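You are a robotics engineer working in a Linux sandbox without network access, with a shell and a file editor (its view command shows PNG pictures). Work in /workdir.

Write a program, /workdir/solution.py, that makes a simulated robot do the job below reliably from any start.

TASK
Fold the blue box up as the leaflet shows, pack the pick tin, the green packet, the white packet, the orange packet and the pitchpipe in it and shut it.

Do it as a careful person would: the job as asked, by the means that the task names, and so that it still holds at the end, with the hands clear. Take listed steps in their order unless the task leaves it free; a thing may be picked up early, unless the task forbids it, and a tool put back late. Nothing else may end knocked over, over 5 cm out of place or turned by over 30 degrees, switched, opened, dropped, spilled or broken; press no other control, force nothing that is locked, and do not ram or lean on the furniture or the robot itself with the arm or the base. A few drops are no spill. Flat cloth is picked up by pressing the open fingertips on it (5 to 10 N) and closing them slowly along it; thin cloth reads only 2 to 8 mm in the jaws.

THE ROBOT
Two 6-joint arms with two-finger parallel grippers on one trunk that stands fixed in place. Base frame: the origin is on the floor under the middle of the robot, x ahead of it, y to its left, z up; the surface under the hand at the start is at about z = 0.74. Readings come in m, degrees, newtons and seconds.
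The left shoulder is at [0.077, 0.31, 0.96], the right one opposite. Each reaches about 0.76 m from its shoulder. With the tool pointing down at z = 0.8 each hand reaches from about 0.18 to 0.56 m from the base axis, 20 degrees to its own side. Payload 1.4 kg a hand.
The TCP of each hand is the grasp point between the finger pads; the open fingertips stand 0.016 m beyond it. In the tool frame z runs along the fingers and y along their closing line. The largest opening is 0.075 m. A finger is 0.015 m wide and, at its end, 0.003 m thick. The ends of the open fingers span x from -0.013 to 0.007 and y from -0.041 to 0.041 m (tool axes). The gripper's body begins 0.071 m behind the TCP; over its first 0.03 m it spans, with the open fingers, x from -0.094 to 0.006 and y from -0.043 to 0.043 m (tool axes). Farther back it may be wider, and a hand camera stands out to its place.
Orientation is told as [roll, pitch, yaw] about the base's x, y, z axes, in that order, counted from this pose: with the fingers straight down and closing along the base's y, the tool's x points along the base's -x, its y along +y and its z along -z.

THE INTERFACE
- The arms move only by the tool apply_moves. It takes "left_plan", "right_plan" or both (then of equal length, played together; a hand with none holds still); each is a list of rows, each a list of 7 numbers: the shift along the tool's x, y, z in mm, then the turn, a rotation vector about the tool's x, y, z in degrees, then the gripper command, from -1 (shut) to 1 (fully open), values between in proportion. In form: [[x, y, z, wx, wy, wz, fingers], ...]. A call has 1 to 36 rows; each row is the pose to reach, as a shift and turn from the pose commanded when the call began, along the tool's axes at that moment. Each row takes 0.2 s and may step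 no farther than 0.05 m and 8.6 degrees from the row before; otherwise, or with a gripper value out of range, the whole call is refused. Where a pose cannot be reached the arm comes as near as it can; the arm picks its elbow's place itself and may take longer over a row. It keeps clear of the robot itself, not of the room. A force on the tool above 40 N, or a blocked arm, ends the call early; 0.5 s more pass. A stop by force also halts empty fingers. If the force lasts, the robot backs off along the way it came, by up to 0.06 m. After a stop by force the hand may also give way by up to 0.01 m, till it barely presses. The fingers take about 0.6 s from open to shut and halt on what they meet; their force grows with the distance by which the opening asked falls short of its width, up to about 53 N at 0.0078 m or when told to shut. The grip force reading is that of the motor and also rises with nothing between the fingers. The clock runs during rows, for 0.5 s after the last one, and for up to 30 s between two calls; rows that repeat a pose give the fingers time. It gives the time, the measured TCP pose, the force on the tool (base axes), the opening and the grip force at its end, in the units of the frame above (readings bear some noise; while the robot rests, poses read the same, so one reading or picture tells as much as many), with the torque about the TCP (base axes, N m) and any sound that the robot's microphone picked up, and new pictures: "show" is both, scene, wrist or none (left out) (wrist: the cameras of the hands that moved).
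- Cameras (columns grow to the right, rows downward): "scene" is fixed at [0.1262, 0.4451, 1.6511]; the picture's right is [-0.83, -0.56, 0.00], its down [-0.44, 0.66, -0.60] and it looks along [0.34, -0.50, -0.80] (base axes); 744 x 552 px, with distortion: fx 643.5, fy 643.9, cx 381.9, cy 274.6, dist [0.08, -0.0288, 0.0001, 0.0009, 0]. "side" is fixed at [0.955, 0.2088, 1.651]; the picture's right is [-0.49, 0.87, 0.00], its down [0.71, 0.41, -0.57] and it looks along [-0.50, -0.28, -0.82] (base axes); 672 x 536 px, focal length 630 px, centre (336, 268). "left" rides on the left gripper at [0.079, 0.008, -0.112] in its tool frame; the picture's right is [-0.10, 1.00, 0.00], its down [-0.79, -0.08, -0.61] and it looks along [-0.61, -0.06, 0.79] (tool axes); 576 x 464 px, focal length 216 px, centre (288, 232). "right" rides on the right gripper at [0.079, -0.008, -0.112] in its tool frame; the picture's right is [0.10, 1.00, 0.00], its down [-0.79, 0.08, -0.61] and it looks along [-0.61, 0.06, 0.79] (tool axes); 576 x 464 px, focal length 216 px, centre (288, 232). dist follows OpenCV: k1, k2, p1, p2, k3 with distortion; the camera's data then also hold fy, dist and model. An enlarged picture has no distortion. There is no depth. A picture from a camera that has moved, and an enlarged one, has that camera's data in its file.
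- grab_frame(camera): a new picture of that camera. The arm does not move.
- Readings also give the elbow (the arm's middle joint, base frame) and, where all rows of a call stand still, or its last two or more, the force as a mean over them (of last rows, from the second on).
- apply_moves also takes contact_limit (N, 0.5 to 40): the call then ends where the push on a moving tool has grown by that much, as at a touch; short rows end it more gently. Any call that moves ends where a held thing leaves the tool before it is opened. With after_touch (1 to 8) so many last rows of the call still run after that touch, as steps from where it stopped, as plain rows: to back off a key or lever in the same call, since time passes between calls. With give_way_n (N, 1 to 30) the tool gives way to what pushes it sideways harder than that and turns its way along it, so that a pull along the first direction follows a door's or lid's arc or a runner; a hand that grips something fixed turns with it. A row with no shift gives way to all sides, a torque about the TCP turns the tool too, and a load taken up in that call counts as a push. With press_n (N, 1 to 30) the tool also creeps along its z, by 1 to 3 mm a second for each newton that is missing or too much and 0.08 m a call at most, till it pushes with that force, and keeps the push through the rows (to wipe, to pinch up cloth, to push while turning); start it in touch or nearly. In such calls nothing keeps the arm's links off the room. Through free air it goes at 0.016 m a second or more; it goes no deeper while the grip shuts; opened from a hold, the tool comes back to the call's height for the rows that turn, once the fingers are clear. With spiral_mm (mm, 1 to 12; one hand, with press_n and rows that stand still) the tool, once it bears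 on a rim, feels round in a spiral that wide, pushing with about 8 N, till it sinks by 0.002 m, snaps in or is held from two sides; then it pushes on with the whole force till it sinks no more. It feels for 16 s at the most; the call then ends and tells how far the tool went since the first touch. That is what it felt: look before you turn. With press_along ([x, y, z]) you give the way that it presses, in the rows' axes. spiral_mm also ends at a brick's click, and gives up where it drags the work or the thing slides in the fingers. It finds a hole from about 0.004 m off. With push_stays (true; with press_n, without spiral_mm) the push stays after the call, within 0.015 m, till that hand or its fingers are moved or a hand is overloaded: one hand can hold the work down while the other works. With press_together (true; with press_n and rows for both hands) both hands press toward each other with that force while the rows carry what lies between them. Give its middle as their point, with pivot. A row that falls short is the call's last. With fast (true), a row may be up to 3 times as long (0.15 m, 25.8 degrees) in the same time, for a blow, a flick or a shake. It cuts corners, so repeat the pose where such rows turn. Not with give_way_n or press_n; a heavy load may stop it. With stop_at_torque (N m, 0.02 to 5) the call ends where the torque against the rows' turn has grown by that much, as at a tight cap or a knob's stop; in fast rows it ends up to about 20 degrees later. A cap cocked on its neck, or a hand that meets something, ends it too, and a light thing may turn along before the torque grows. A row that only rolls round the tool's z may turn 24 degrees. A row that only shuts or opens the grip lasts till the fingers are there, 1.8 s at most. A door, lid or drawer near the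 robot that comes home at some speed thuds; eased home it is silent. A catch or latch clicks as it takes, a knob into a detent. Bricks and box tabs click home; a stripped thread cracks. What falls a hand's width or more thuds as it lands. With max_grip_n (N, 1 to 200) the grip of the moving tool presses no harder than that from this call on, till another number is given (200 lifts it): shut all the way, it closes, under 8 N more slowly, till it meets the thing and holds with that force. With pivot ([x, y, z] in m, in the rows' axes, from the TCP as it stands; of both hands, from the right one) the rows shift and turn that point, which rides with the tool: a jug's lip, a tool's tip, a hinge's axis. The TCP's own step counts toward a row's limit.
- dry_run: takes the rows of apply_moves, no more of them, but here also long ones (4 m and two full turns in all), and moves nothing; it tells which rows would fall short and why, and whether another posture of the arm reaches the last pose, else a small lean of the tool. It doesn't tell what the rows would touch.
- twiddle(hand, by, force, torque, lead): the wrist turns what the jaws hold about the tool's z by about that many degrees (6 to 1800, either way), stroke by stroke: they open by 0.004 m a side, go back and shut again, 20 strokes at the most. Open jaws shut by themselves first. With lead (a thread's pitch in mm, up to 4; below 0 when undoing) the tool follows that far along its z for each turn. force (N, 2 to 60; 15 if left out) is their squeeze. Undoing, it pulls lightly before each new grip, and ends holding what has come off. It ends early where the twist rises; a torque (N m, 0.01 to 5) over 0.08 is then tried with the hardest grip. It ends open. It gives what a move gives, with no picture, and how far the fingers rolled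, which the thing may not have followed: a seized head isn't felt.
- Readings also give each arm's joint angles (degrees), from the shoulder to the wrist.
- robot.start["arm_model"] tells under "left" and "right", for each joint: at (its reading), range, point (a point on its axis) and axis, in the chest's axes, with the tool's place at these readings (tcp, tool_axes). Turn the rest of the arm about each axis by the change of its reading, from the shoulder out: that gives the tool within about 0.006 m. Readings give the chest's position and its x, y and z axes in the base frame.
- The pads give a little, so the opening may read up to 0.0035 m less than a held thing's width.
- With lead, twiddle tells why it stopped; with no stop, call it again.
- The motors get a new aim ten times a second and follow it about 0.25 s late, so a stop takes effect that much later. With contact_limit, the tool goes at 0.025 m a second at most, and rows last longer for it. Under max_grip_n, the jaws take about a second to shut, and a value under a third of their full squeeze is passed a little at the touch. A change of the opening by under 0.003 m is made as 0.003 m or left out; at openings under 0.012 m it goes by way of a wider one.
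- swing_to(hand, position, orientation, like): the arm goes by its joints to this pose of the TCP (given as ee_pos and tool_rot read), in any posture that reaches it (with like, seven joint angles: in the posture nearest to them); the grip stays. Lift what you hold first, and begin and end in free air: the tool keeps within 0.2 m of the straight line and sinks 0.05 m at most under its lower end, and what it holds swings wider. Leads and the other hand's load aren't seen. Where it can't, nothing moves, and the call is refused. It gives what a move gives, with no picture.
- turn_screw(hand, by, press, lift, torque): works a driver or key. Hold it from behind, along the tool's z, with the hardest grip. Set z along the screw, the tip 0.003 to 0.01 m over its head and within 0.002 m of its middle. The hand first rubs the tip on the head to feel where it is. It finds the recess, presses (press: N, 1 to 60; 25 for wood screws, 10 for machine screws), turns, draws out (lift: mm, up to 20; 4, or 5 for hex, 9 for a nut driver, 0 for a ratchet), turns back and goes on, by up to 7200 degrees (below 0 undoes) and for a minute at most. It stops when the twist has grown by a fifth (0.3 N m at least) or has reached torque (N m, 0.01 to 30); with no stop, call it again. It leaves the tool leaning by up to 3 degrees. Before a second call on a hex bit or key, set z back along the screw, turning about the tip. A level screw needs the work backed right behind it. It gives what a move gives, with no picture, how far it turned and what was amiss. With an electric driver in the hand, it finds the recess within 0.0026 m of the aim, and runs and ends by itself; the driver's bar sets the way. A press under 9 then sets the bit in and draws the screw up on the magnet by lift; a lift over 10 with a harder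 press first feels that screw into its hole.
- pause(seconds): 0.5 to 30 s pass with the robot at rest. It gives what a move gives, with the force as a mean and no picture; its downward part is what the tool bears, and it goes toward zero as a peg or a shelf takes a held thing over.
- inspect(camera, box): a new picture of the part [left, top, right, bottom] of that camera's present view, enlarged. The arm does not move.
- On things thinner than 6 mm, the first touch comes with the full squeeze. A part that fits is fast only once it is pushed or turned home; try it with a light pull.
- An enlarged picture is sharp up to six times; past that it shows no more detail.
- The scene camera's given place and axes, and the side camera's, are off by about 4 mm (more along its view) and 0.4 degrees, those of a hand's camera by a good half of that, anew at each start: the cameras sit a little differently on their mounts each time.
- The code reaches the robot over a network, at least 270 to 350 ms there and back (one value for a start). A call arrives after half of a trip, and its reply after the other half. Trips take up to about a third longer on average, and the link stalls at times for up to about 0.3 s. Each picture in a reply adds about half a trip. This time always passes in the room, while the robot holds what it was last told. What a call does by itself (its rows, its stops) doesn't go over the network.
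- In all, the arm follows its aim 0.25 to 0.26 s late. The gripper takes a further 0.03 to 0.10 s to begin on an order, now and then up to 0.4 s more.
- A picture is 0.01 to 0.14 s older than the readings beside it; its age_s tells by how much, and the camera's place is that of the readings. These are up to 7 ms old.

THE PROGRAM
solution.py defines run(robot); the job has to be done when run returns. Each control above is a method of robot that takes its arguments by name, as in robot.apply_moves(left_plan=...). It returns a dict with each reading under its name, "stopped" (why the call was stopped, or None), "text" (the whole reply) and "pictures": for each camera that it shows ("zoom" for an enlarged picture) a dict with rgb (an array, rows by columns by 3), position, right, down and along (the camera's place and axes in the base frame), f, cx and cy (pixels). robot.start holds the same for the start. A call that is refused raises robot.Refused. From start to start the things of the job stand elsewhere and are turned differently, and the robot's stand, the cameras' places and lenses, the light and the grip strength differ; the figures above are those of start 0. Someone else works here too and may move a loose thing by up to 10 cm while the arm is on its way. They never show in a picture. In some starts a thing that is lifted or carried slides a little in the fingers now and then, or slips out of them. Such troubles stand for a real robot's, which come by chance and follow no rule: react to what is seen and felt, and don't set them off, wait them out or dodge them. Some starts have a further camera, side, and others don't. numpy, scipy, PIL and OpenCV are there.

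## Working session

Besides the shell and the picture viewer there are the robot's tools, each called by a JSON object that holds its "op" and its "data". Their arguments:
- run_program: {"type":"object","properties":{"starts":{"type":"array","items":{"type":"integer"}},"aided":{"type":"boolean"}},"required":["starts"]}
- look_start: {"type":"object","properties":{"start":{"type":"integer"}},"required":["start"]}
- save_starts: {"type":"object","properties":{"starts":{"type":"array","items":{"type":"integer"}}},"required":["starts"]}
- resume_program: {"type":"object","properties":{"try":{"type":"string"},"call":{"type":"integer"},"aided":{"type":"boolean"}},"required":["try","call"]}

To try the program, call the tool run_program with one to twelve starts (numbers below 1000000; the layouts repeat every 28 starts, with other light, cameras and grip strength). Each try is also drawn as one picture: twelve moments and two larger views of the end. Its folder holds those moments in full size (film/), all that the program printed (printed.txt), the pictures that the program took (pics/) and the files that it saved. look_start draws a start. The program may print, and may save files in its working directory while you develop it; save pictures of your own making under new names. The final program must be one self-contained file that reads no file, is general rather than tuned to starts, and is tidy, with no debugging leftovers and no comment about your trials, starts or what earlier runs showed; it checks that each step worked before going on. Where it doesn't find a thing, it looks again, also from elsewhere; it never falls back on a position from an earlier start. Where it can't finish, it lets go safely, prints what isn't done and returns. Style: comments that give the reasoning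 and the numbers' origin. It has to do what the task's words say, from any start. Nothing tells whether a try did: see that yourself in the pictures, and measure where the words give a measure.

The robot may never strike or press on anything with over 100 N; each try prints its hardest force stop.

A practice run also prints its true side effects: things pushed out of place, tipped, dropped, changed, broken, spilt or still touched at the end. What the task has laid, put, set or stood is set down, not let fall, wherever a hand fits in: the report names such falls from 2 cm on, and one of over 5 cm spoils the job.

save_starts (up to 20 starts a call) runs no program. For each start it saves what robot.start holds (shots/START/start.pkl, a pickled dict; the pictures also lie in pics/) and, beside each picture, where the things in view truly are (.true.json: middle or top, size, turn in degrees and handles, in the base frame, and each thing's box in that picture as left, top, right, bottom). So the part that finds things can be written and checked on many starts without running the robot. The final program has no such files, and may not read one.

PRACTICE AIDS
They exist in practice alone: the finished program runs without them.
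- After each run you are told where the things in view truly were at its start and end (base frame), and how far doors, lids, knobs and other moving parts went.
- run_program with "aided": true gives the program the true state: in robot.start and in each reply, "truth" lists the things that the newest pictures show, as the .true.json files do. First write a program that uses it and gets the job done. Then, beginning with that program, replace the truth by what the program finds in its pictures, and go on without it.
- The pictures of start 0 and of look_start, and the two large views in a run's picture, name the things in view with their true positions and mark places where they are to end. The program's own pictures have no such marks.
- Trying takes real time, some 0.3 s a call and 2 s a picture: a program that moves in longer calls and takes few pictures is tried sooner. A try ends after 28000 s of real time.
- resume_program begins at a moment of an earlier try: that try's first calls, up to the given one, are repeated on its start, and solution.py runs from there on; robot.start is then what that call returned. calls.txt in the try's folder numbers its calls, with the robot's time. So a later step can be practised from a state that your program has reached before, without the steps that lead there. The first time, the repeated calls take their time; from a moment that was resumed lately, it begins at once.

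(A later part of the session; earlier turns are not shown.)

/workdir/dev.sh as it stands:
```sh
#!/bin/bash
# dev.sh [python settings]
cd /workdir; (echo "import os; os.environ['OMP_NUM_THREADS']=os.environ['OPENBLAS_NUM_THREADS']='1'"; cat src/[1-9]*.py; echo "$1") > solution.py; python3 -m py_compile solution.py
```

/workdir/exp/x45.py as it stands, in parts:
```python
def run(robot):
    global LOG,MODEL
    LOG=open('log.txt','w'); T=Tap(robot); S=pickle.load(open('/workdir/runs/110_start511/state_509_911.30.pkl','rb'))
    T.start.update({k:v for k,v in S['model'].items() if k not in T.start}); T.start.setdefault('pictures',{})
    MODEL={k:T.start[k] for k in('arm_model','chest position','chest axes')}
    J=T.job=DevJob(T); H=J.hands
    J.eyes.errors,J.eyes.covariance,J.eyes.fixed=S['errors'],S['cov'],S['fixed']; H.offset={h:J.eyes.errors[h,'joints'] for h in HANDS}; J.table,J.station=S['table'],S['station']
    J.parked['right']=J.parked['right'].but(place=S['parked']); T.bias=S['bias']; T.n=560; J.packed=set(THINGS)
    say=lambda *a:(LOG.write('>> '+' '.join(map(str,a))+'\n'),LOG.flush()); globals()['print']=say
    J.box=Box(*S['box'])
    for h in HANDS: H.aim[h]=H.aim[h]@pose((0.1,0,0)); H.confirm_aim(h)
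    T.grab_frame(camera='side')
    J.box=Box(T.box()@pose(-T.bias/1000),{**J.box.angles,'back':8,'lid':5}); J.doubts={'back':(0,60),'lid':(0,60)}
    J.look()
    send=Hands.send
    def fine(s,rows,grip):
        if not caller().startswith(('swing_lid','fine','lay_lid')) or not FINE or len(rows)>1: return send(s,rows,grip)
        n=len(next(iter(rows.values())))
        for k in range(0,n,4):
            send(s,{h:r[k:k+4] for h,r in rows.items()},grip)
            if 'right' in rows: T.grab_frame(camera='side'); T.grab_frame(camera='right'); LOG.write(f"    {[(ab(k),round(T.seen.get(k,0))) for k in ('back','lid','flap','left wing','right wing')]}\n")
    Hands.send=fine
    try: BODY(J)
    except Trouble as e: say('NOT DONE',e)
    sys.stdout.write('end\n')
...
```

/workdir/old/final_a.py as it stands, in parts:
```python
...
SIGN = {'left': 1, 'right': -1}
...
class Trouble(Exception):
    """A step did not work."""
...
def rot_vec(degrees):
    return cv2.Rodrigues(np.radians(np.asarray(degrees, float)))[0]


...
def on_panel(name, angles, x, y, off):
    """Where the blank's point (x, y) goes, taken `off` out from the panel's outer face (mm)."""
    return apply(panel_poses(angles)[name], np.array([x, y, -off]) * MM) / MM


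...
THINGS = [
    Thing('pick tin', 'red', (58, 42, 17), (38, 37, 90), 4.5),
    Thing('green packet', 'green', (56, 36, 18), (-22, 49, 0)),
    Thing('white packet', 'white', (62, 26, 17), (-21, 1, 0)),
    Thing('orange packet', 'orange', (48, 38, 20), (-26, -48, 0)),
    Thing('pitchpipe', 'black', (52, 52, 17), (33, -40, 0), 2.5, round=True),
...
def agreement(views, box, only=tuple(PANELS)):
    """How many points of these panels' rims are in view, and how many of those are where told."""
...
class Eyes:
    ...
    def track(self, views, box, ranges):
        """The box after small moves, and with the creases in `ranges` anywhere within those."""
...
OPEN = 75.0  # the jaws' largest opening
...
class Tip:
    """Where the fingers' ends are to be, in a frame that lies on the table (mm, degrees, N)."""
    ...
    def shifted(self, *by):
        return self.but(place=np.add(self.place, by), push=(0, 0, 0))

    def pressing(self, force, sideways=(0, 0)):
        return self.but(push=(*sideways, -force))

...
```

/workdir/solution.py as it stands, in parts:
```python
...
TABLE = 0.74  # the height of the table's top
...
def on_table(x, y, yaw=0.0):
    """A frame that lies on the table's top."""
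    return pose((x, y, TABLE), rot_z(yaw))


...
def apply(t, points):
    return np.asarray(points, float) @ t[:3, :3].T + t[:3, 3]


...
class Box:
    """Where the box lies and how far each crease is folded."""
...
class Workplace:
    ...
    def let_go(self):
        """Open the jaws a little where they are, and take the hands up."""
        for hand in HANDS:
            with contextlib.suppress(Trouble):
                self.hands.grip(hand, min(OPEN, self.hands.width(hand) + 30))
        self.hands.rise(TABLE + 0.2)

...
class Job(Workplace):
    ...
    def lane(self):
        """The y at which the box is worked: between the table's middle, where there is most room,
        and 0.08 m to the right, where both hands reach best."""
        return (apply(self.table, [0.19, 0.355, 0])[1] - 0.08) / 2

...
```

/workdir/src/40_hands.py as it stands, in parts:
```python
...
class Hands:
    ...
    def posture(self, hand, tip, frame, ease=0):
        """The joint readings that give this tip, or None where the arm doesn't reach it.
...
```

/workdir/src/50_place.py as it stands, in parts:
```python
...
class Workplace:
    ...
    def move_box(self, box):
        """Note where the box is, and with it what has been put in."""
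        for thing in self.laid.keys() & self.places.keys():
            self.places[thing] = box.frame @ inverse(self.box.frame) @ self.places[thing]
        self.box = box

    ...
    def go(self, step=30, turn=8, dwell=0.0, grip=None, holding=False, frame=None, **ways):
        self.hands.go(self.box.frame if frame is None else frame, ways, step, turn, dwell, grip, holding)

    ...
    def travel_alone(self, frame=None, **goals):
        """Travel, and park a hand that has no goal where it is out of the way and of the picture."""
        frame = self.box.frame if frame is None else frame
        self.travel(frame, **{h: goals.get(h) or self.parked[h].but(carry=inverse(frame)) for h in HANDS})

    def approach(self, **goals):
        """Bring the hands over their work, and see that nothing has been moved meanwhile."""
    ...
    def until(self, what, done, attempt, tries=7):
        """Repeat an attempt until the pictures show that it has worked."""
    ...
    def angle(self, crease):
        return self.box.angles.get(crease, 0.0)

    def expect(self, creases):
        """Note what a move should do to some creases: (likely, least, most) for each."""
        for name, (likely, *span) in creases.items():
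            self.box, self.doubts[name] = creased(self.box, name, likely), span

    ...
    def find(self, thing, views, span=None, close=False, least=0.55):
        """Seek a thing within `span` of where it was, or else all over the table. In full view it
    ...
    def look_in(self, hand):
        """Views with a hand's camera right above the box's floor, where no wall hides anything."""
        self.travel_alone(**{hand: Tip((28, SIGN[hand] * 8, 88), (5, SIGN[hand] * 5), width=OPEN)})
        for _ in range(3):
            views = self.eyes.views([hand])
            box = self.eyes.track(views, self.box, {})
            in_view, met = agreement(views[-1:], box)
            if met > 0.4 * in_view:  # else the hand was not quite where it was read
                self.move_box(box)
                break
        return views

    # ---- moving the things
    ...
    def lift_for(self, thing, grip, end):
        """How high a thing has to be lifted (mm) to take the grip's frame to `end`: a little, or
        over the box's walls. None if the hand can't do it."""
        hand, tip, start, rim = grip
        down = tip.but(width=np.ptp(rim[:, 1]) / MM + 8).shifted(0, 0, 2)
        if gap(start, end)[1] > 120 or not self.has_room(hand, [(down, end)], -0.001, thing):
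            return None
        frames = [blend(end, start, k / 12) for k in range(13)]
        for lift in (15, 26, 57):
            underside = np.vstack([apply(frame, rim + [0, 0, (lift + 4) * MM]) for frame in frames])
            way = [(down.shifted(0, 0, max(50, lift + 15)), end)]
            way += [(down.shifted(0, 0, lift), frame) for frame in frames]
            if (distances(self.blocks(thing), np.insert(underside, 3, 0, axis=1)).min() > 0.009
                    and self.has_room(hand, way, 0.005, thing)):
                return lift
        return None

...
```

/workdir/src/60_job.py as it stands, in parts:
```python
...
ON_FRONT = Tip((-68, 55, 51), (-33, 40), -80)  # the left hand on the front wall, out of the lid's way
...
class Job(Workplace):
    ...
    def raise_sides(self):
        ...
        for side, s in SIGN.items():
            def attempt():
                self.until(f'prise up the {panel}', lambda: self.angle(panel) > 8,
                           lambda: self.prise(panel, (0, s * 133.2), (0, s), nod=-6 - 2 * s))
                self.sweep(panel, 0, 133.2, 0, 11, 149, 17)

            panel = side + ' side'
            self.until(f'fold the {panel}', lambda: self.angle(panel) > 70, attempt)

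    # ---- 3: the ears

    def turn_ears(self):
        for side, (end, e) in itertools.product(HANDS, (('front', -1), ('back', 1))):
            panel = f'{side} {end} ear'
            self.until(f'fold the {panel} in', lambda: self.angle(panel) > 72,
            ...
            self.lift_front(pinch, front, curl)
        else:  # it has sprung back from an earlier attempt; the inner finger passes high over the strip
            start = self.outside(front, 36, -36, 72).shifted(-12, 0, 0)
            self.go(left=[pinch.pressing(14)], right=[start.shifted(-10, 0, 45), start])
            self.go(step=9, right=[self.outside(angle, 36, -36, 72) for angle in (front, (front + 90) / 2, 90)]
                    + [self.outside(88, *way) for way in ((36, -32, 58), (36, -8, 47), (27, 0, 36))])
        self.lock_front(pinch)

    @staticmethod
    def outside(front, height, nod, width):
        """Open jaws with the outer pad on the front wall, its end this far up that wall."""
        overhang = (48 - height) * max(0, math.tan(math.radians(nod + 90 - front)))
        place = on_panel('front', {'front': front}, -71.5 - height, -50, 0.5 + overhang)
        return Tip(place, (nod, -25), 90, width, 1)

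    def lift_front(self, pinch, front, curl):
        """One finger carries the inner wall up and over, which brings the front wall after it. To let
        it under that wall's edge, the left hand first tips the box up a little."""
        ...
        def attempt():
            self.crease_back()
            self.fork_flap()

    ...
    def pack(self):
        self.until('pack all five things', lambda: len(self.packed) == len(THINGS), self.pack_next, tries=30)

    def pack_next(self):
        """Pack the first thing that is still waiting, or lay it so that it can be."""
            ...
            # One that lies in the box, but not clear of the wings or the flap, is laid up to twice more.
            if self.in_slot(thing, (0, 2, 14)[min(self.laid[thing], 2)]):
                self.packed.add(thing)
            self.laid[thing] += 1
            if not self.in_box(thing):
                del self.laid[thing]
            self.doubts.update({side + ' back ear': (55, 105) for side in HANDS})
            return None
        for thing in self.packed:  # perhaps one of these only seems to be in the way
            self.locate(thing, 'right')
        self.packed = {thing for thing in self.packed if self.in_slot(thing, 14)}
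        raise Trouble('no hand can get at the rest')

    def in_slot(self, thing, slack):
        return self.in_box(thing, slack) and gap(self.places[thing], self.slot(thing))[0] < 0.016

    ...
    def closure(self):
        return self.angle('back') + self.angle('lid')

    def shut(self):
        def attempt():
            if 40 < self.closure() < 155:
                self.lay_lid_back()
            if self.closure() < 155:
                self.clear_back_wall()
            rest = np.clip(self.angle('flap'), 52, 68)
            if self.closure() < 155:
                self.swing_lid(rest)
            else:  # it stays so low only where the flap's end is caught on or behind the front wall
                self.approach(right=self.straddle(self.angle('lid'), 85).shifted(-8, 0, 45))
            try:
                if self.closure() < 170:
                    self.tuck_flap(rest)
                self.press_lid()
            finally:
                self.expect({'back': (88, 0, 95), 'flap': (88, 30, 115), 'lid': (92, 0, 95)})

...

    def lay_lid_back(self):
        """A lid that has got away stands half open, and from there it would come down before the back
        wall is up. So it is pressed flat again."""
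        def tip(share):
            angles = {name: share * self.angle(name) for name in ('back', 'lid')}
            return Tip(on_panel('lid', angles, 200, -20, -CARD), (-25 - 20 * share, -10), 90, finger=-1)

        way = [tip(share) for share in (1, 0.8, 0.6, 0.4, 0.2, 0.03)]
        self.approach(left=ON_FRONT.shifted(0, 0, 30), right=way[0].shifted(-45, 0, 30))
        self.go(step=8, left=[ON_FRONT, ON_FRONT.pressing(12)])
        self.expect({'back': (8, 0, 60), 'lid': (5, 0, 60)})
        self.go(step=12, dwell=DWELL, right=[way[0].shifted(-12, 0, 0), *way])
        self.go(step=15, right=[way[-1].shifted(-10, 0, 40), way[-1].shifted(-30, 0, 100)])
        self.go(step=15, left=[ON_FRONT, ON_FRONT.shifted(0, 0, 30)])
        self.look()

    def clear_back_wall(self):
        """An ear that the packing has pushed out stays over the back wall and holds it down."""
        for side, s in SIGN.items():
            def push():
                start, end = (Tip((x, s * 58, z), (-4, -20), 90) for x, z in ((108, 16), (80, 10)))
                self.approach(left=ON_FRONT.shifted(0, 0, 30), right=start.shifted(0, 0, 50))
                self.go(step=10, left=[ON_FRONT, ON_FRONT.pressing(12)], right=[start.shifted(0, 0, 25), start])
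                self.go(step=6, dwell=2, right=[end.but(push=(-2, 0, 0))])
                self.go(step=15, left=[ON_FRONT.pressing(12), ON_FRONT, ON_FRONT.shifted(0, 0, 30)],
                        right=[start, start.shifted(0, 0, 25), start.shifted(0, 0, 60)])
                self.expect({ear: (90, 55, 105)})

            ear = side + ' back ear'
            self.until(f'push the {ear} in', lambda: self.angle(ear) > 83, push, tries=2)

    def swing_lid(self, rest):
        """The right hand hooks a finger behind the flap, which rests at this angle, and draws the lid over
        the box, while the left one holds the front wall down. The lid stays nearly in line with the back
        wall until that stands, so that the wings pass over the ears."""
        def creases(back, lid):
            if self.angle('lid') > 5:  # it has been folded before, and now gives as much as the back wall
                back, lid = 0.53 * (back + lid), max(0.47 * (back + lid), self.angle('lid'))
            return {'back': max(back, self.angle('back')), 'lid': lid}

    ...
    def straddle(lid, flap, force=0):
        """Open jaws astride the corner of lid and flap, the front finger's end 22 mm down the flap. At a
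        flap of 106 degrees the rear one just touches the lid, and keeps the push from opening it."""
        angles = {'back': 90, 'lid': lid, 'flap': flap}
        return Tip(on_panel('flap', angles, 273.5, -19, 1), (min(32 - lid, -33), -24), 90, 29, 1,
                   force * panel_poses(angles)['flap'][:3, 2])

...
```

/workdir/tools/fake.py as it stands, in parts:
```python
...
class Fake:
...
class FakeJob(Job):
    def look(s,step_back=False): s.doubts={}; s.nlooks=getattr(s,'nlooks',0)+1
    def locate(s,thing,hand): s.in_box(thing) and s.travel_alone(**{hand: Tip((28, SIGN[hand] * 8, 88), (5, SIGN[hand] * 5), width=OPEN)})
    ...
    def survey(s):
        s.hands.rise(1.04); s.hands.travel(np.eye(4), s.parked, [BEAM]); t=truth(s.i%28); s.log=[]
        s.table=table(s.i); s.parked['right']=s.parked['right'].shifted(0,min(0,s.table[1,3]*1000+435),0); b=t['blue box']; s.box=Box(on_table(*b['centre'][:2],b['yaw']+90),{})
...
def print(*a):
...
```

View /workdir/v/a.png

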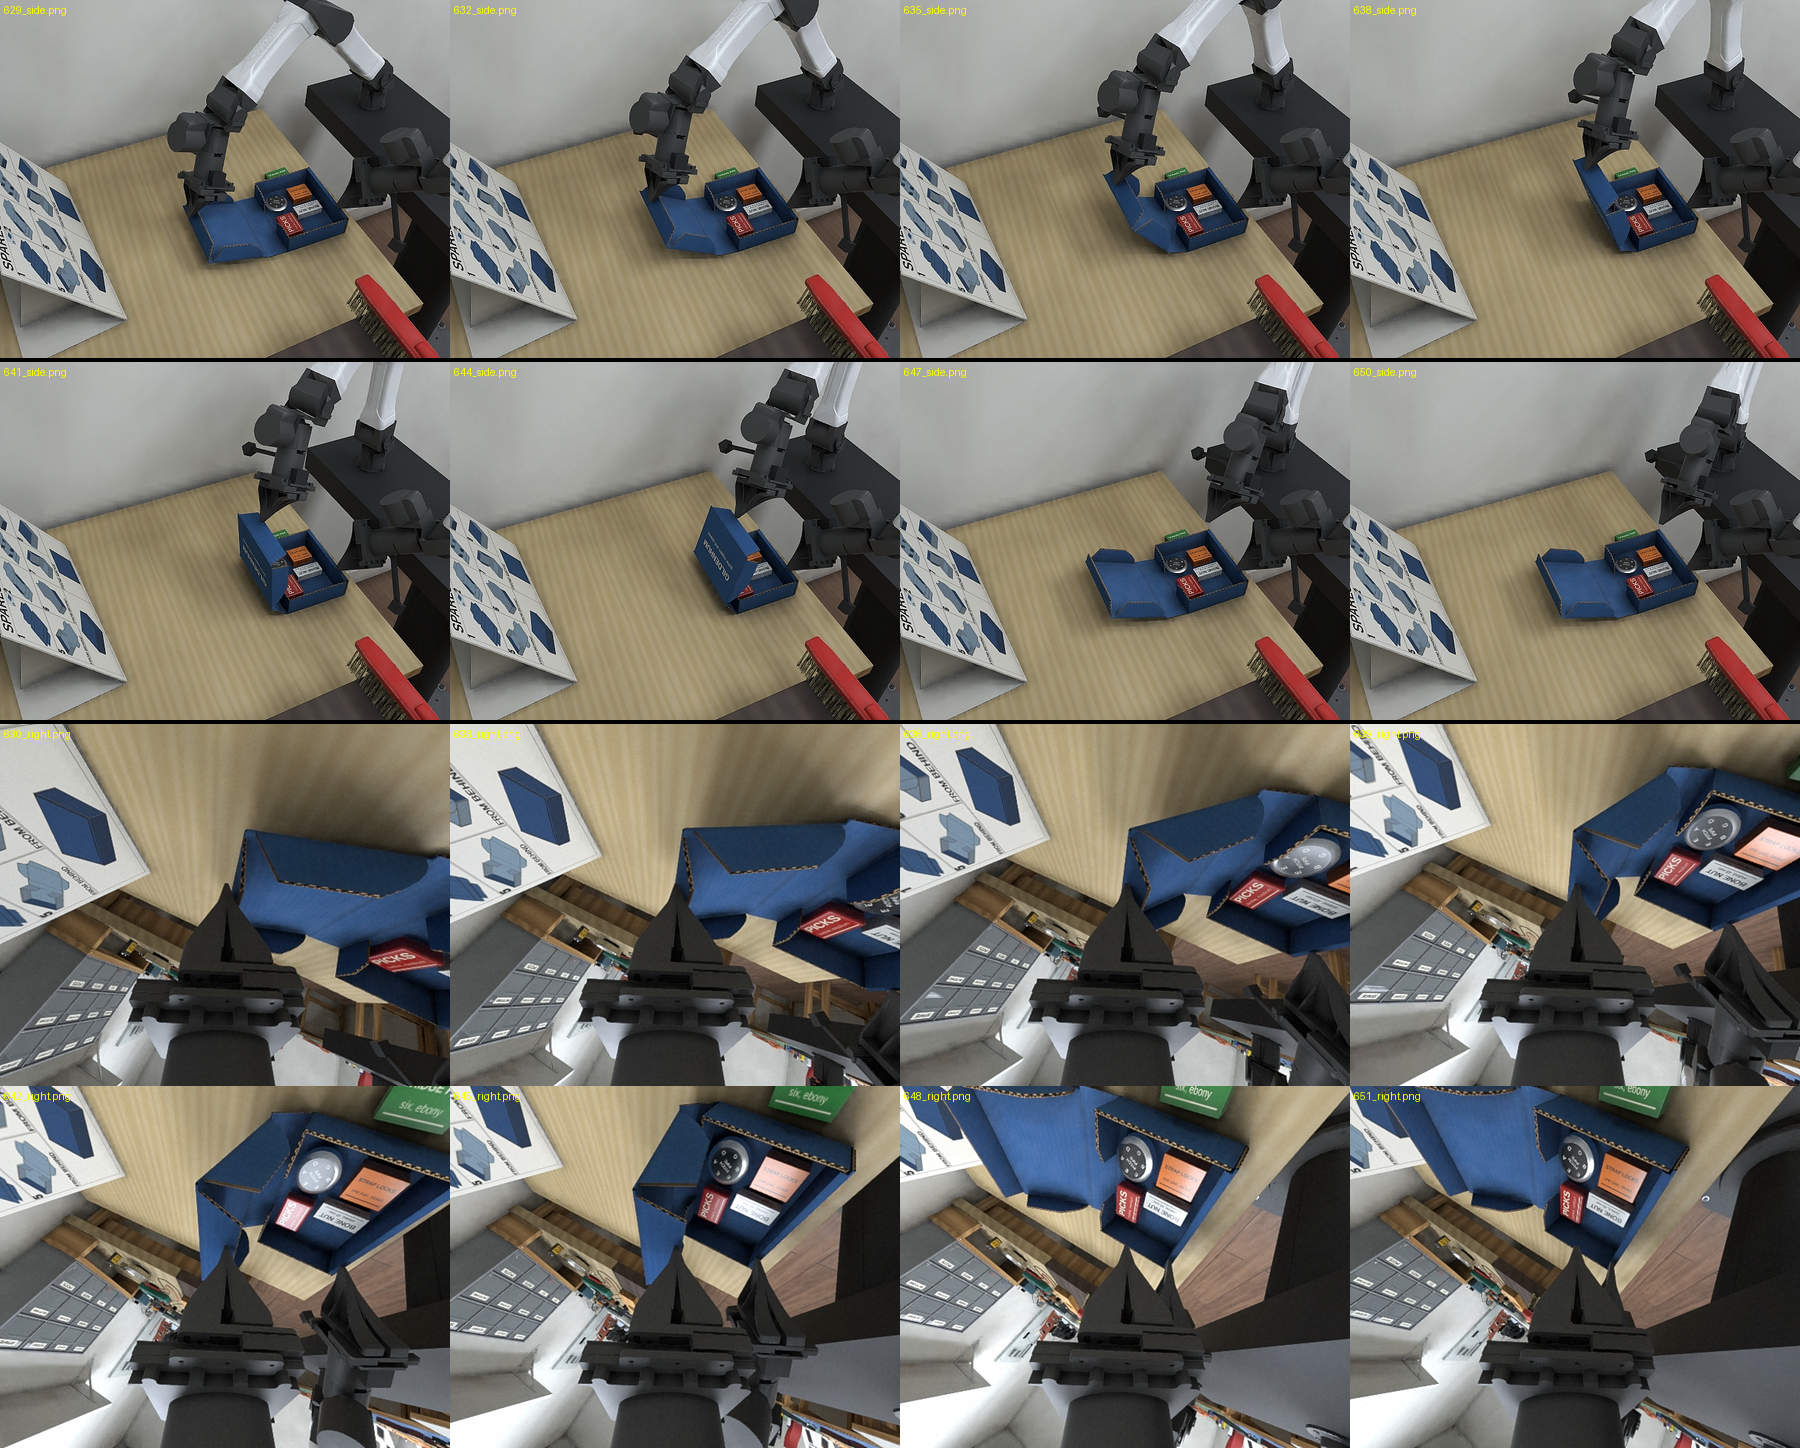

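```bash
cd /workdir && cp -r src old/src_114 && python3 - <<'EOF'
import sys,re
sys.path.insert(0,'tools'); from sub import sub
s=open('src/60_job.py').read()
a=s.index("    def lay_lid_back(self):"); b=s.index("    def clear_back_wall(self):")
s=s[:a]+s[b:]
a=s.index("    def swing_lid(self, rest):"); b=s.index("    @staticmethod\n    def straddle(")
s=s[:a]+'''    def way_behind_flap(self, rest):
        """The way of a finger that hooks behind the flap, which rests at this angle. The lid stays nearly
        in line with the back wall until that stands, so that the wings pass over the ears."""
        def hook(back, lid, bend, nod, force):
            # At first the flap's end lies on the finger's flank, and later the finger's end on the flap.
            # Only friction lifts the lid (1 N), so the finger presses against the flap's spring.
            angles = {'back': max(back, self.angle('back')), 'lid': lid, 'flap': rest + bend}
            slope = rot_vec((0, -max(sum(angles.values()), 90 - nod), 0))
            end = on_panel('flap', angles, 289.9, -34, 0)
            return Tip(end + slope @ [-22, 0, -4], (nod, -24), 90, push=slope @ [0, 0, force])

        return [hook(*point) for point in (
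            (0, 0, self.angle('flap') - rest, -24, 0), (0, 0, 16, -24, 3), (20, 2, 16, -24, 4),
            (34, 4, 16, -24, 4), (50, 7, 16, -24, 4), (70, 11, 16, -24, 4), (86, 16, 16, -26, 4),
            (90, 30, 14, -28, 3), (90, 42, 12, -30, 2), (90, 52, 10, -32, 1), (90, 58, 8, -34, 0))]

    def way_behind_lid(self):
        """The way of the open jaws' rear finger behind a lid that has got away and stands half open. Its
        crease is soft by then: a push on the flap would fold it further and leave the back wall lying."""
        def shove(share, lid, nod):
            angles = {'back': back + share * (90 - back), 'lid': lid}
            overhang = 35 * max(0, math.tan(math.radians(min(50, 90 - nod - sum(angles.values())))))
            return Tip(on_panel('lid', angles, 251.5 - 35, -19, 1 + overhang), (nod, -24), 90, 66, -1)

        back, lid = self.angle('back'), min(self.angle('lid'), 52)
        return [shove(*point) for point in (
            (0, self.angle('lid'), -14), (0.3, lid, -14), (0.6, lid, -16), (1, lid, -20),
            (1, max(lid, 44), -26), (1, 54, -31), (1, 61, -33))]

    def swing_lid(self, way):
        """The right hand draws the lid over the box, while the left one holds the front wall down."""
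        self.approach(left=ON_FRONT.shifted(0, 0, 30), right=way[0].shifted(6, 0, 50))
        self.go(step=8, left=[ON_FRONT, ON_FRONT.pressing(10)],
                right=[way[0].shifted(6, 0, 25), way[0].shifted(10, 0, 0)])
        self.expect({'back': (90, 0, 95), 'flap': (self.angle('flap') + 8, 45, 100), 'lid': (55, 0, 95)})
        self.go(step=15, right=way[:-1])
        self.go(step=15, left=[ON_FRONT, ON_FRONT.shifted(-5, 12, 8), ON_FRONT.shifted(-10, 70, 25)])
        self.go(step=8, right=way[-1:])
        self.look()
        if self.angle('back') < 62 or self.closure() < 128:
            self.expect({'back': (50, 0, 95), 'lid': (30, 0, 95)})
            raise Trouble('the lid has not come along')

'''+s[b:]
open('src/60_job.py','w').write(s)
sub('60_job.py',[('''            if 40 < self.closure() < 155:
                self.lay_lid_back()
            if self.closure() < 155:
                self.clear_back_wall()
            rest = np.clip(self.angle('flap'), 52, 68)
            if self.closure() < 155:
                self.swing_lid(rest)
            else:''','''            if self.closure() < 45:
                self.clear_back_wall()
            rest = np.clip(self.angle('flap'), 52, 68)
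            if self.closure() < 155:
                self.swing_lid(self.way_behind_flap(rest) if self.closure() < 45 else self.way_behind_lid())
            else:'''),
('''        self.until('pack all five things', lambda: len(self.packed) == len(THINGS), self.pack_next, tries=30)
''','''        def attempt():
            self.pack_next()
            if len(self.packed) == len(THINGS):
                self.roll_call()

        self.until('pack all five things', lambda: len(self.packed) == len(THINGS), attempt, tries=30)

    def roll_call(self):
        """Look again at what has been packed. A thing that is not seen in its slot waits again."""
        views = self.look_in('right')
        self.packed = {thing for thing in self.packed
                       if self.find(thing, views, 0.02, close=True) and self.in_slot(thing, 14)}
'''),
('''        for thing in self.packed:  # perhaps one of these only seems to be in the way
            self.locate(thing, 'right')
        self.packed = {thing for thing in self.packed if self.in_slot(thing, 14)}
''','''        self.roll_call()  # perhaps one of those in the box only seems to be in the way
''')])
sub('50_place.py',[('''        self.travel_alone(**{hand: Tip((28, SIGN[hand] * 8, 88), (5, SIGN[hand] * 5), width=OPEN)})
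        for _ in range(3):
            views = self.eyes.views([hand])
            box = self.eyes.track(views, self.box, {})
            in_view, met = agreement(views[-1:], box)
            if met > 0.4 * in_view:  # else the hand was not quite where it was read
                self.move_box(box)
                break
        return views
''','''        for again in (False, True):
            if again:  # the box may have been pushed away
                self.look(step_back=True)
            self.travel_alone(**{hand: Tip((28, SIGN[hand] * 8, 88), (5, SIGN[hand] * 5), width=OPEN)})
            for _ in range(3):
                views = self.eyes.views([hand])
                box = self.eyes.track(views, self.box, {})
                in_view, met = agreement(views[-1:], box)
                if met > 0.4 * in_view:  # else the hand was not quite where it was read
                    self.move_box(box)
                    return views
        return views
'''),
("for lift in (15, 26, 57):","for lift in (15, 26, 72, 57):"),
('''a little, or
        over the box's walls. None if the hand can't do it."""''','''a little, or over
        the box's walls (48 mm) with as much to spare as it can. None if the hand can't do it."""''')])
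EOF
grep -n "def swing_lid" -A26 old/final_a.py | grep -n "expect\|angle('back')"; cat tools/fakeall.sh; grep -n "class FakeJob" -A40 tools/fake.py | cut -c1-200
```

```text
8:2139-            angles = {'back': max(back, self.angle('back')), 'lid': lid, 'flap': rest + bend}
20:2151-        self.expect({'back': (90, 0, 95), 'flap': (rest + 8, 45, 100), 'lid': (55, 0, 95)})
25:2156-        if self.angle('back') < 75 or self.angle('lid') < 45:
26:2157-            self.expect({'back': (50, 0, 95), 'lid': (30, 0, 95)})
#!/bin/bash
cd /workdir; (timeout 500 python3 tools/fake.py "${1:-[0,1,2,3,4,5,6,7,8,9,10,11,13]}" > /tmp/f1.txt 2>&1 & timeout 500 python3 tools/fake.py "${2:-list(range(14,20))+list(range(21,28))}" > /tmp/f2.txt 2>&1; wait); cat /tmp/f1.txt /tmp/f2.txt | sed 's/ calls.*cpu//' | cut -c1-420
48:class FakeJob(Job):
49-    def look(s,step_back=False): s.doubts={}; s.nlooks=getattr(s,'nlooks',0)+1
50-    def locate(s,thing,hand): s.in_box(thing) and s.travel_alone(**{hand: Tip((28, SIGN[hand] * 8, 88), (5, SIGN[hand] * 5), width=OPEN)})
51-    def carry(s,thing,grip,end,height): s.hands.robot.across=min(np.ptp(grip.rim[:,1])*1000,grip.tip.width-8); s.log.append(f'^{height}'); return super().carry(thing,grip,end,height)
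52-    def shift_thing(s,thing,spots):
53-        if len(s.log)>22: raise Trouble('loop')
54-        a=s.places[thing]; ok=super().shift_thing(thing,spots); s.log.append(f'{thing.name[:2]}:{gap(a,s.places[thing])[0]*1000:.0f}' if ok else thing.name[:2]+':NO'); return ok
55-    def survey(s):
56-        s.hands.rise(1.04); s.hands.travel(np.eye(4), s.parked, [BEAM]); t=truth(s.i%28); s.log=[]
57-        s.table=table(s.i); s.parked['right']=s.parked['right'].shifted(0,min(0,s.table[1,3]*1000+435),0); b=t['blue box']; s.box=Box(on_table(*b['centre'][:2],b['yaw']+90),{})
58-        s.eyes.views=lambda h:[]; s.eyes.view=lambda h:None; s.eyes.feel=lambda *a:0; s.log.append(f'T{len(s.tour())}')
59-        s.places={th:on_table(*t[th.name]['centre'][:2],t[th.name]['yaw']) for th in THINGS}
60-        tips = {h: Tip((-25, k * 62, CARD + 2), (-18, k * 16)) for h, k in SIGN.items()}; f=s.over_blank(); s.reach_for_box(tips,f); s.bear(f,tips,14); s.go(frame=f, **{h: [tip.shifted(0, 0, 60)] f
61-_np=Hands.needed_posture
62-def np2(s,hand,tip,frame,ease):
63-    if ease==12 and s.posture(hand,tip,frame) is None: s.robot.note('ease '+hand,-next((e for e in (2,4,6,8,10,12) if s.posture(hand,tip,frame,e) is not None),99))
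64-    return _np(s,hand,tip,frame,ease)
65-Hands.needed_posture=np2
66-import builtins
67-def print(*a):
68-    if a[0] not in SAID: builtins.print(*a,flush=True)
69-    if str(a[0]).startswith('Could not'): SAID.add(a[0])
70-SAID=set()
71-def main(i,lim=dict(hands=7,beam=3,wall=3,bench=3,brush=2,leaflet=6,table=6)):
72-    f=Fake(i%28); J=FakeJob(f); O=pickle.load(open('/workdir/tools/offsets.pkl','rb')); J.hands.offset=O[i%len(O)] if i>27 else J.hands.offset; J.i=i; f.job=J; t0=time.time()
73-    for st in J.steps():
74-        try: st()
75-        except Trouble as e:
76-            print('  FAIL',st.__name__,e)
77-            break
78-    sys.stdout.reconfigure(line_buffering=True); print(i,OX.get(i%28,0),OY.get(i%28,0),' '.join(J.log) if os.environ.get('LOG') else 'NO'*any('NO' in x for x in J.log),'|',' '.join(f'{a}/{k}:{v:.0f
79-if __name__=='__main__':
80-    for i in eval(sys.argv[1]): main(i)
```

```bash
cd /workdir && python3 - <<'EOF'
import sys,re
sys.path.insert(0,'tools'); from sub import sub
sub('60_job.py',[('''    def swing_lid(self, way):
        """The right hand draws the lid over the box, while the left one holds the front wall down."""
''','''    def swing_lid(self, rest):
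        """The right hand draws the lid over the box, while the left one holds the front wall down."""
        way = self.way_behind_flap(rest) if self.closure() < 45 else self.way_behind_lid()
'''),("(self.angle('flap') + 8, 45, 100)","(rest + 8, 45, 100)"),
("self.swing_lid(self.way_behind_flap(rest) if self.closure() < 45 else self.way_behind_lid())","self.swing_lid(rest)")])
EOF
cat > /tmp/x.py <<'EOF'
FINE=True
def BODY(J):
    J.places={}
    way=J.way_behind_flap(68)
    way=way[:6]+[way[6].shifted(8,0,-8)]
    J.approach(left=ON_FRONT.shifted(0, 0, 30), right=way[0].shifted(6, 0, 50))
    J.go(step=8, left=[ON_FRONT, ON_FRONT.pressing(10)], right=[way[0].shifted(6, 0, 25), way[0].shifted(10, 0, 0)])
    J.go(step=15,dwell=5,right=way)
    J.go(step=15,right=[way[-1].shifted(20,0,15),way[-1].shifted(30,0,70)])
    J.let_go()
    J.expect({'back':(35,0,90),'lid':(25,0,90)}); J.look(step_back=True)
    print('HALF',J.angle('back'),J.angle('lid'),J.angle('flap'))
    try: J.swing_lid(68)
    except Trouble as e: print('T',e)
    J.go(dwell=3,right=[J.way_behind_lid()[-1]])
    J.let_go()
    J.expect({'back':(50,0,90),'lid':(35,0,90)}); J.look(step_back=True)
    print('HALF',J.angle('back'),J.angle('lid'),J.angle('flap'))
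    until=J.until
    J.until=lambda w,d,a,tries=2: until(w,d,a,2)
    J.shut()
    print('SHUT')
EOF
./dev.sh "$(cat exp/x45.py /tmp/x.py)"; python3 -c "import ast;ast.parse(open('solution.py').read())"
```

```text
(no output)
```

{"op": "resume_program", "data": {"try": "109_start511", "call": 560, "aided": true}}

```text
start 511: the program ran to its end; ended at 1176 s after 45 calls; force stops 0; side effects: order picks is still touched; picture: runs/115_start511/film.png
truly, at the start (base frame, m): blue box middle [0.404, -0.213, 0.741], turned -75.0 degrees; pick tin middle [0.314, -0.007, 0.748], turned -144.0 degrees; blue box inside top [0.406, -0.213, 0.743], turned -75.0 degrees; green packet middle [0.399, -0.02, 0.749], turned -178.0 degrees; white packet middle [0.511, 0.041, 0.748], turned -38.0 degrees; orange packet middle [0.371, -0.473, 0.75], turned -128.0 degrees; pitchpipe middle [0.546, -0.389, 0.748], turned -28.0 degrees; hand brush middle [0.405, 0.285, 0.889], turned -88.0 degrees; blue box right front ear middle [0.339, -0.345, 0.741], turned to -0.0 degrees (shut 90.0, open 0.0); sponge middle [0.402, 0.575, 0.866]; blue box right side middle [0.433, -0.32, 0.741], turned to 0.0 degrees (shut 90.0, open 0.0); blue box wall top middle [0.286, -0.245, 0.741], turned to -0.0 degrees (shut 90.0, open 0.0); blue box front wall middle [0.312, -0.238, 0.741], turned to -0.0 degrees (shut 90.0, open 0.0); blue box inner wall middle [0.261, -0.252, 0.741], turned to -0.0 degrees (shut 90.0, open 0.0); sanding block middle [0.485, 0.575, 0.865], turned -84.0 degrees; maple blank middle [0.574, 0.47, 0.862], turned -90.0 degrees
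truly, at the end (base frame, m): green packet middle [0.337, -0.256, 0.749], turned -179.0 degrees; hand brush middle [0.405, 0.285, 0.889], turned -88.0 degrees
truly, parts that move: blue box right front ear turns from 90 (shut) to 0 (open) degrees: -0 at the start, -0 to -0 on the way, -0 at the end; blue box right side turns from 90 (shut) to 0 (open) degrees: 0 at the start, 0 to 90.1 on the way, 90.1 at the end; blue box wall top turns from 90 (shut) to 0 (open) degrees: -0 at the start, -0 to 90.2 on the way, 90.2 at the end; blue box front wall turns from 90 (shut) to 0 (open) degrees: -0 at the start, -0 to 89.4 on the way, 89.4 at the end; blue box inner wall turns from 90 (shut) to 0 (open) degrees: -0 at the start, -0 to 89 on the way, 89 at the end; blue box left front ear turns from 90 (shut) to 0 (open) degrees: 89.6 at the start, 89.6 to 89.6 on the way, 89.6 at the end; blue box right lid wing turns from 90 (shut) to 0 (open) degrees: 91.2 at the start, 91 to 91.2 on the way, 91 at the end; blue box lid turns from 90 (shut) to 0 (open) degrees: 9.9 at the start, -15.3 to 44.9 on the way, -15.3 at the end
end
```

```bash
cd /workdir && cut -c1-200 runs/115_start511/log.txt
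```

```text
>> 561 RESYNC left confirm_aim:1055
>> 562 RESYNC right confirm_aim:1055
567 LOOK run:2373 4p 1.9s 851/770 e(-0,-1)-0.4 s(1,-1)3 back:5(0) lid:10(10) lbe:90(0) rs:91(0) rfe:88(0) rbe:90(0)
568 fine:2376 l(-68,56,81)w0F(-1,1,2) r(281,-35,87)w0F(-1,-1,2) box(-0,-1,1)-0/0 lbe:89 
572 LOOK BODY:2392 4p 0.5s 807/748 e(-0,-1)-0.4 s(1,-1)3 top:96(90) rs:91(0) rfe:88(0) rbe:91(0)
573 fine:2376 l(-68,54,52)w0F(0,1,10) r(286,-35,38)w0F(-5,-1,2) box(-2,-1,1)-0/0 flap:72 
574 fine:2376 l(-67,54,52)w0F(0,1,8) box(-2,-1,1)-0/0 flap:74 lid:45 
575 fine:2376 box(-2,-1,1)-0/0 
576 fine:2376 l(-67,54,52)w0F(0,1,7) box(-2,-1,1)-0/0 rs:90 back:11 rbe:90 
577 fine:2376 l(-59,52,59)w29F(2,2,8) box(-4,-4,1)1/0 
578 fine:2376 box(-5,-4,1)1/0 
579 fine:2376 box(-32,23,1)-0/0 
582 LOOK BODY:2397 3p 23.9s 602/563 e(0,-1)-0.6 s(-32,21)4 back:11(11) lid:16(45) rfe:88(0)
>> HALF 10.860891736498841 16.106887016730596 69.05540788028047
583 fine:2376 l(-68,55,82)w0F(0,1,2) r(273,-34,104)w0F(-5,-1,0) box(0,-1,1)-1/0 flap:70 lid:15 
587 LOOK swing_lid:2159 4p 0.5s 936/876 e(0,-1)-0.6 s(-32,21)4 rfe:88(0)
>> T something has been moved
588 fine:2376 l(-70,56,80)w0F(-1,0,1) r(-41,-20,78)w67F(1,1,-1) box(-117,32,-187)-1/86 flap:39 lid:-13 back:-2 
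589 fine:2376 l(-72,56,78)w30F(-2,0,0) r(-41,-20,78)w66F(1,0,-2) box(-133,78,-180)-7/82 flap:35 lid:-15 back:-4 
590 fine:2376 r(-41,-20,79)w75F(0,-1,-2) box(-133,78,-180)-7/82 
591 fine:2376 box(-109,106,-621)-7/89 heard: thud
596 fine:2376 box(-109,106,-621)-7/89 
601 fine:2376 box(-109,106,-621)-7/89 
605 LOOK BODY:2403 12p 149.0s FAILED e(-109,106)-6.6 s(-32,21)4 back:50(-4) lid:35(-15) flap:69(35) rfe:88(0)
>> NOT DONE the box is not to be seen as it should be
```

```bash
cd /workdir && sed -n '525,562p' runs/109_start511/calls.txt | cut -c1-150; cat runs/109_start511/printed.txt; grep -n "def rise" -B1 -A22 src/40_hands.py; grep -n "def go" -A48 src/40_hands.py
```

```text
525 945.9 s apply_moves
526 949.0 s apply_moves
527 950.8 s apply_moves
528 954.4 s apply_moves
529 954.7 s grab_frame
530 955.2 s grab_frame
531 955.8 s grab_frame
532 956.2 s grab_frame
533 959.4 s apply_moves
534 963.3 s apply_moves
535 963.6 s grab_frame
536 964.1 s grab_frame
537 964.7 s grab_frame
538 965.2 s grab_frame
539 970.8 s apply_moves
540 972.4 s apply_moves
541 974.0 s apply_moves
542 977.6 s apply_moves
543 977.9 s grab_frame
544 978.4 s grab_frame
545 978.9 s grab_frame
546 979.4 s grab_frame
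547 1001.9 s apply_moves
548 1008.2 s apply_moves
549 1008.5 s grab_frame
550 1009.0 s grab_frame
551 1009.5 s grab_frame
552 1010.0 s grab_frame
553 1012.9 s apply_moves
554 1020.8 s apply_moves
555 1023.2 s apply_moves
556 1025.0 s apply_moves
557 1025.3 s grab_frame
558 1025.8 s grab_frame
559 1026.4 s grab_frame
560 1026.9 s grab_frame
561 1031.4 s apply_moves
562 1031.7 s grab_frame
Could not shut the lid (the flap has not bent); looking again.
Could not shut the lid (the lid has not come along); looking again.
Could not shut the lid (the lid has not come along); looking again.
Could not shut the lid (the lid has not come along); looking again.
Could not shut the lid (the lid has not come along); looking again.
Could not shut the lid (the lid has not come along); looking again.
Could not shut the lid (the lid has not come along); looking again.
Stopped, since could not shut the lid. Not done: shut, withdraw.
216-
217:    def rise(self, height):
218-        """Draw the fingers out of the work along their length, and lift the hands to a height. The
219-        one that is higher stays so by up to 60 mm, as its arm may pass over the other hand. If
220-        they still meet, they go one by one."""
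221-        lead = {h: np.clip(self.aim[h][2, 3] - self.aim[OTHER[h]][2, 3], 0, 0.06) for h in HANDS}
222-        for group in (HANDS, ['left'], ['right'], ['left']):
223-            rows = {}
224-            for h in group:
225-                state = self.raised(h, np.r_[self.joints(h), self.opening[h]], height + lead[h])
226-                goal, aim = self.chain[h].forward(state[:6])[0], self.aim[h]
227-                out = aim @ pose([0, 0, -np.clip(TABLE + 0.08 - aim[2, 3], 0, 0.055)])
228-                rows[h] = [(blend(a, b, k / n), self.opening[h])
229-                           for a, b, n in ((aim, out, 4), (out, goal, 9)) for k in range(1, n + 1)]
230-            with contextlib.suppress(Trouble):
231-                self.play(rows)
232-                if group is HANDS:
233-                    break
234-        for h in HANDS:
235-            self.confirm_aim(h)
236-
237-    def confirm_aim(self, hand):
238-        """Rows count from the pose last commanded, which a call that fell short leaves in doubt. In
239-        free air a hand rests within 4 mm of it; if this one doesn't, its aim is set anew."""
193:    def go(self, frame, ways, step=30.0, turn=8.0, dwell=0.0, grip=None, holding=False):
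194-        """Lead the hands in step through their lists of tips, by at most `step` mm a row."""
195-        rows = {h: [] for h in ways}
196-        last = {h: (self.aim[h], self.opening[h]) for h in ways}
197-        for k in range(max(map(len, ways.values()))):
198-            tips = {h: way[min(k, len(way) - 1)] for h, way in ways.items()}
199-            goal = {h: (self.chain[h].forward(self.needed_posture(h, tip, frame, 12))[0], tip.opening())
200-                    for h, tip in tips.items()}
201-            count = 1
202-            for h in ways:
203-                shift, angle = gap(last[h][0] @ TIP, goal[h][0] @ TIP)
204-                # The jaws close by some 25 mm in a row's time; 15 leaves them a reserve.
205-                count = max(count, shift / MM / step, angle / turn,
206-                            abs(goal[h][1] - last[h][1]) / min(step, 15))
207-            for share in np.arange(1, math.ceil(count) + 1) / math.ceil(count):
208-                for h in ways:
209-                    (a, wide_a), (b, wide_b) = last[h], goal[h]
210-                    rows[h].append((blend(a, b, share), wide_a + share * (wide_b - wide_a)))
211-            last = goal
212-        self.play({h: r + [r[-1]] * round(dwell / 0.2) for h, r in rows.items()}, grip, holding)
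213-
214-    def grip(self, hand, width, force=200):
215-        self.play({hand: [(self.aim[hand], width)] * 3}, force)
216-
217-    def rise(self, height):
218-        """Draw the fingers out of the work along their length, and lift the hands to a height. The
219-        one that is higher stays so by up to 60 mm, as its arm may pass over the other hand. If
220-        they still meet, they go one by one."""
221-        lead = {h: np.clip(self.aim[h][2, 3] - self.aim[OTHER[h]][2, 3], 0, 0.06) for h in HANDS}
222-        for group in (HANDS, ['left'], ['right'], ['left']):
223-            rows = {}
224-            for h in group:
225-                state = self.raised(h, np.r_[self.joints(h), self.opening[h]], height + lead[h])
226-                goal, aim = self.chain[h].forward(state[:6])[0], self.aim[h]
227-                out = aim @ pose([0, 0, -np.clip(TABLE + 0.08 - aim[2, 3], 0, 0.055)])
228-                rows[h] = [(blend(a, b, k / n), self.opening[h])
229-                           for a, b, n in ((aim, out, 4), (out, goal, 9)) for k in range(1, n + 1)]
230-            with contextlib.suppress(Trouble):
231-                self.play(rows)
232-                if group is HANDS:
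233-                    break
234-        for h in HANDS:
235-            self.confirm_aim(h)
236-
237-    def confirm_aim(self, hand):
238-        """Rows count from the pose last commanded, which a call that fell short leaves in doubt. In
239-        free air a hand rests within 4 mm of it; if this one doesn't, its aim is set anew."""
240-        here = read_pose(self.reply, hand)
241-        shift, turn = gap(self.aim[hand], here)
```

```bash
cd /workdir && python3 - <<'EOF'
import sys,re
sys.path.insert(0,'tools'); from sub import sub
sub('40_hands.py',[("np.clip(TABLE + 0.08 - aim[2, 3], 0, 0.055)","np.clip(TABLE + 0.11 - aim[2, 3], 0, 0.055)")])
s=open('exp/x45.py').read().replace('T.n=560','T.n=546').replace("'back':8,'lid':5}); J.doubts={'back':(0,60),'lid':(0,60)}","'back':50,'lid':35}); J.doubts={'back':(0,90),'lid':(0,90)}")
open('exp/x46.py','w').write(s)
EOF
cat > /tmp/x.py <<'EOF'
FINE=True
def BODY(J):
    J.places={}
    print('HALF',J.angle('back'),J.angle('lid'),J.angle('flap'))
    until=J.until
    J.until=lambda w,d,a,tries=2: until(w,d,a,2)
    J.shut()
    print('SHUT')
EOF
./dev.sh "$(cat exp/x46.py /tmp/x.py)"; python3 -c "import ast;ast.parse(open('solution.py').read())"
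cat > /tmp/ik.py <<'EOF'
import sys,os
sys.argv=['x','[]']
exec(open('/workdir/tools/fake.py').read().split("if __name__=='__main__':")[0])
for i in (7,0,3,14,22):
    f=Fake(i); J=FakeJob(f); J.i=i; f.job=J; J.survey()
    edge = apply(J.table, [0, 0.355, 0])[0]
    J.station = on_table(max(0.35, edge + 0.08), J.lane() - 0.005, -5)
    for b,l in ((50,35),(30,20),(60,50)):
        J.box=Box(J.station,{'back':b,'lid':l,'flap':68})
        way=J.way_behind_lid()
        way=[way[0].shifted(6,0,50),way[0].shifted(10,0,0)]+way
        print(i,b,l,[next((e for e in (0,4,8,12,20,45) if J.hands.posture('right',t,J.station,e) is not None),99) for t in way],[tuple(np.round(t.place).astype(int)) for t in way] if i==7 else '')
EOF
python3 /tmp/ik.py 2>&1 | sed 's/np.int64//g' | tail -20
```

```text
7 50 35 [0, 0, 0, 0, 0, 0, 0, 0, 0] [((131), (-19), (184)), ((135), (-19), (134)), ((125), (-19), (134)), ((89), (-19), (141)), ((55), (-19), (140)), ((18), (-19), (130)), ((6), (-19), (121)), ((-6), (-19), (108)), ((-13), (-19), (98))]
7 30 20 [0, 0, 0, 0, 0, 0, 0, 0, 0] [((215), (-19), (122)), ((219), (-19), (72)), ((209), (-19), (72)), ((166), (-19), (117)), ((113), (-19), (141)), ((41), (-19), (141)), ((6), (-19), (121)), ((-6), (-19), (108)), ((-13), (-19), (98))]
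7 60 50 [0, 0, 0, 0, 0, 0, 0, 0, 0] [((70), (-19), (185)), ((74), (-19), (135)), ((64), (-19), (135)), ((43), (-19), (132)), ((23), (-19), (126)), ((-2), (-19), (114)), ((-2), (-19), (114)), ((-6), (-19), (108)), ((-13), (-19), (98))]
0 50 35 [0, 0, 0, 0, 0, 0, 0, 0, 0] 
0 30 20 [0, 0, 0, 0, 0, 0, 0, 0, 0] 
0 60 50 [0, 0, 0, 0, 0, 0, 0, 0, 0] 
3 50 35 [0, 0, 0, 0, 0, 0, 0, 0, 0] 
3 30 20 [0, 0, 0, 0, 0, 0, 0, 0, 0] 
3 60 50 [0, 0, 0, 0, 0, 0, 0, 0, 0] 
14 50 35 [0, 0, 0, 0, 0, 0, 0, 0, 0] 
14 30 20 [0, 0, 0, 0, 0, 0, 0, 0, 0] 
14 60 50 [0, 0, 0, 0, 0, 0, 0, 0, 0] 
22 50 35 [0, 0, 0, 0, 0, 0, 0, 0, 0] 
22 30 20 [0, 0, 0, 0, 0, 0, 0, 0, 0] 
22 60 50 [0, 0, 0, 0, 0, 0, 0, 0, 0] 
```

```bash
cd /workdir && python3 - <<'EOF'
import sys,re
sys.path.insert(0,'tools'); from sub import sub
sub('60_job.py',[("right=way[0].shifted(6, 0, 50))\n        self.go(step=8, left=[ON_FRONT, ON_FRONT.pressing(10)]","right=way[0].shifted(6, 0, 70))\n        self.go(step=8, left=[ON_FRONT, ON_FRONT.pressing(10)]")])
EOF
./dev.sh "$(cat exp/x46.py /tmp/x.py)"; python3 -c "import ast;ast.parse(open('solution.py').read())"
```

```text
(no output)
```

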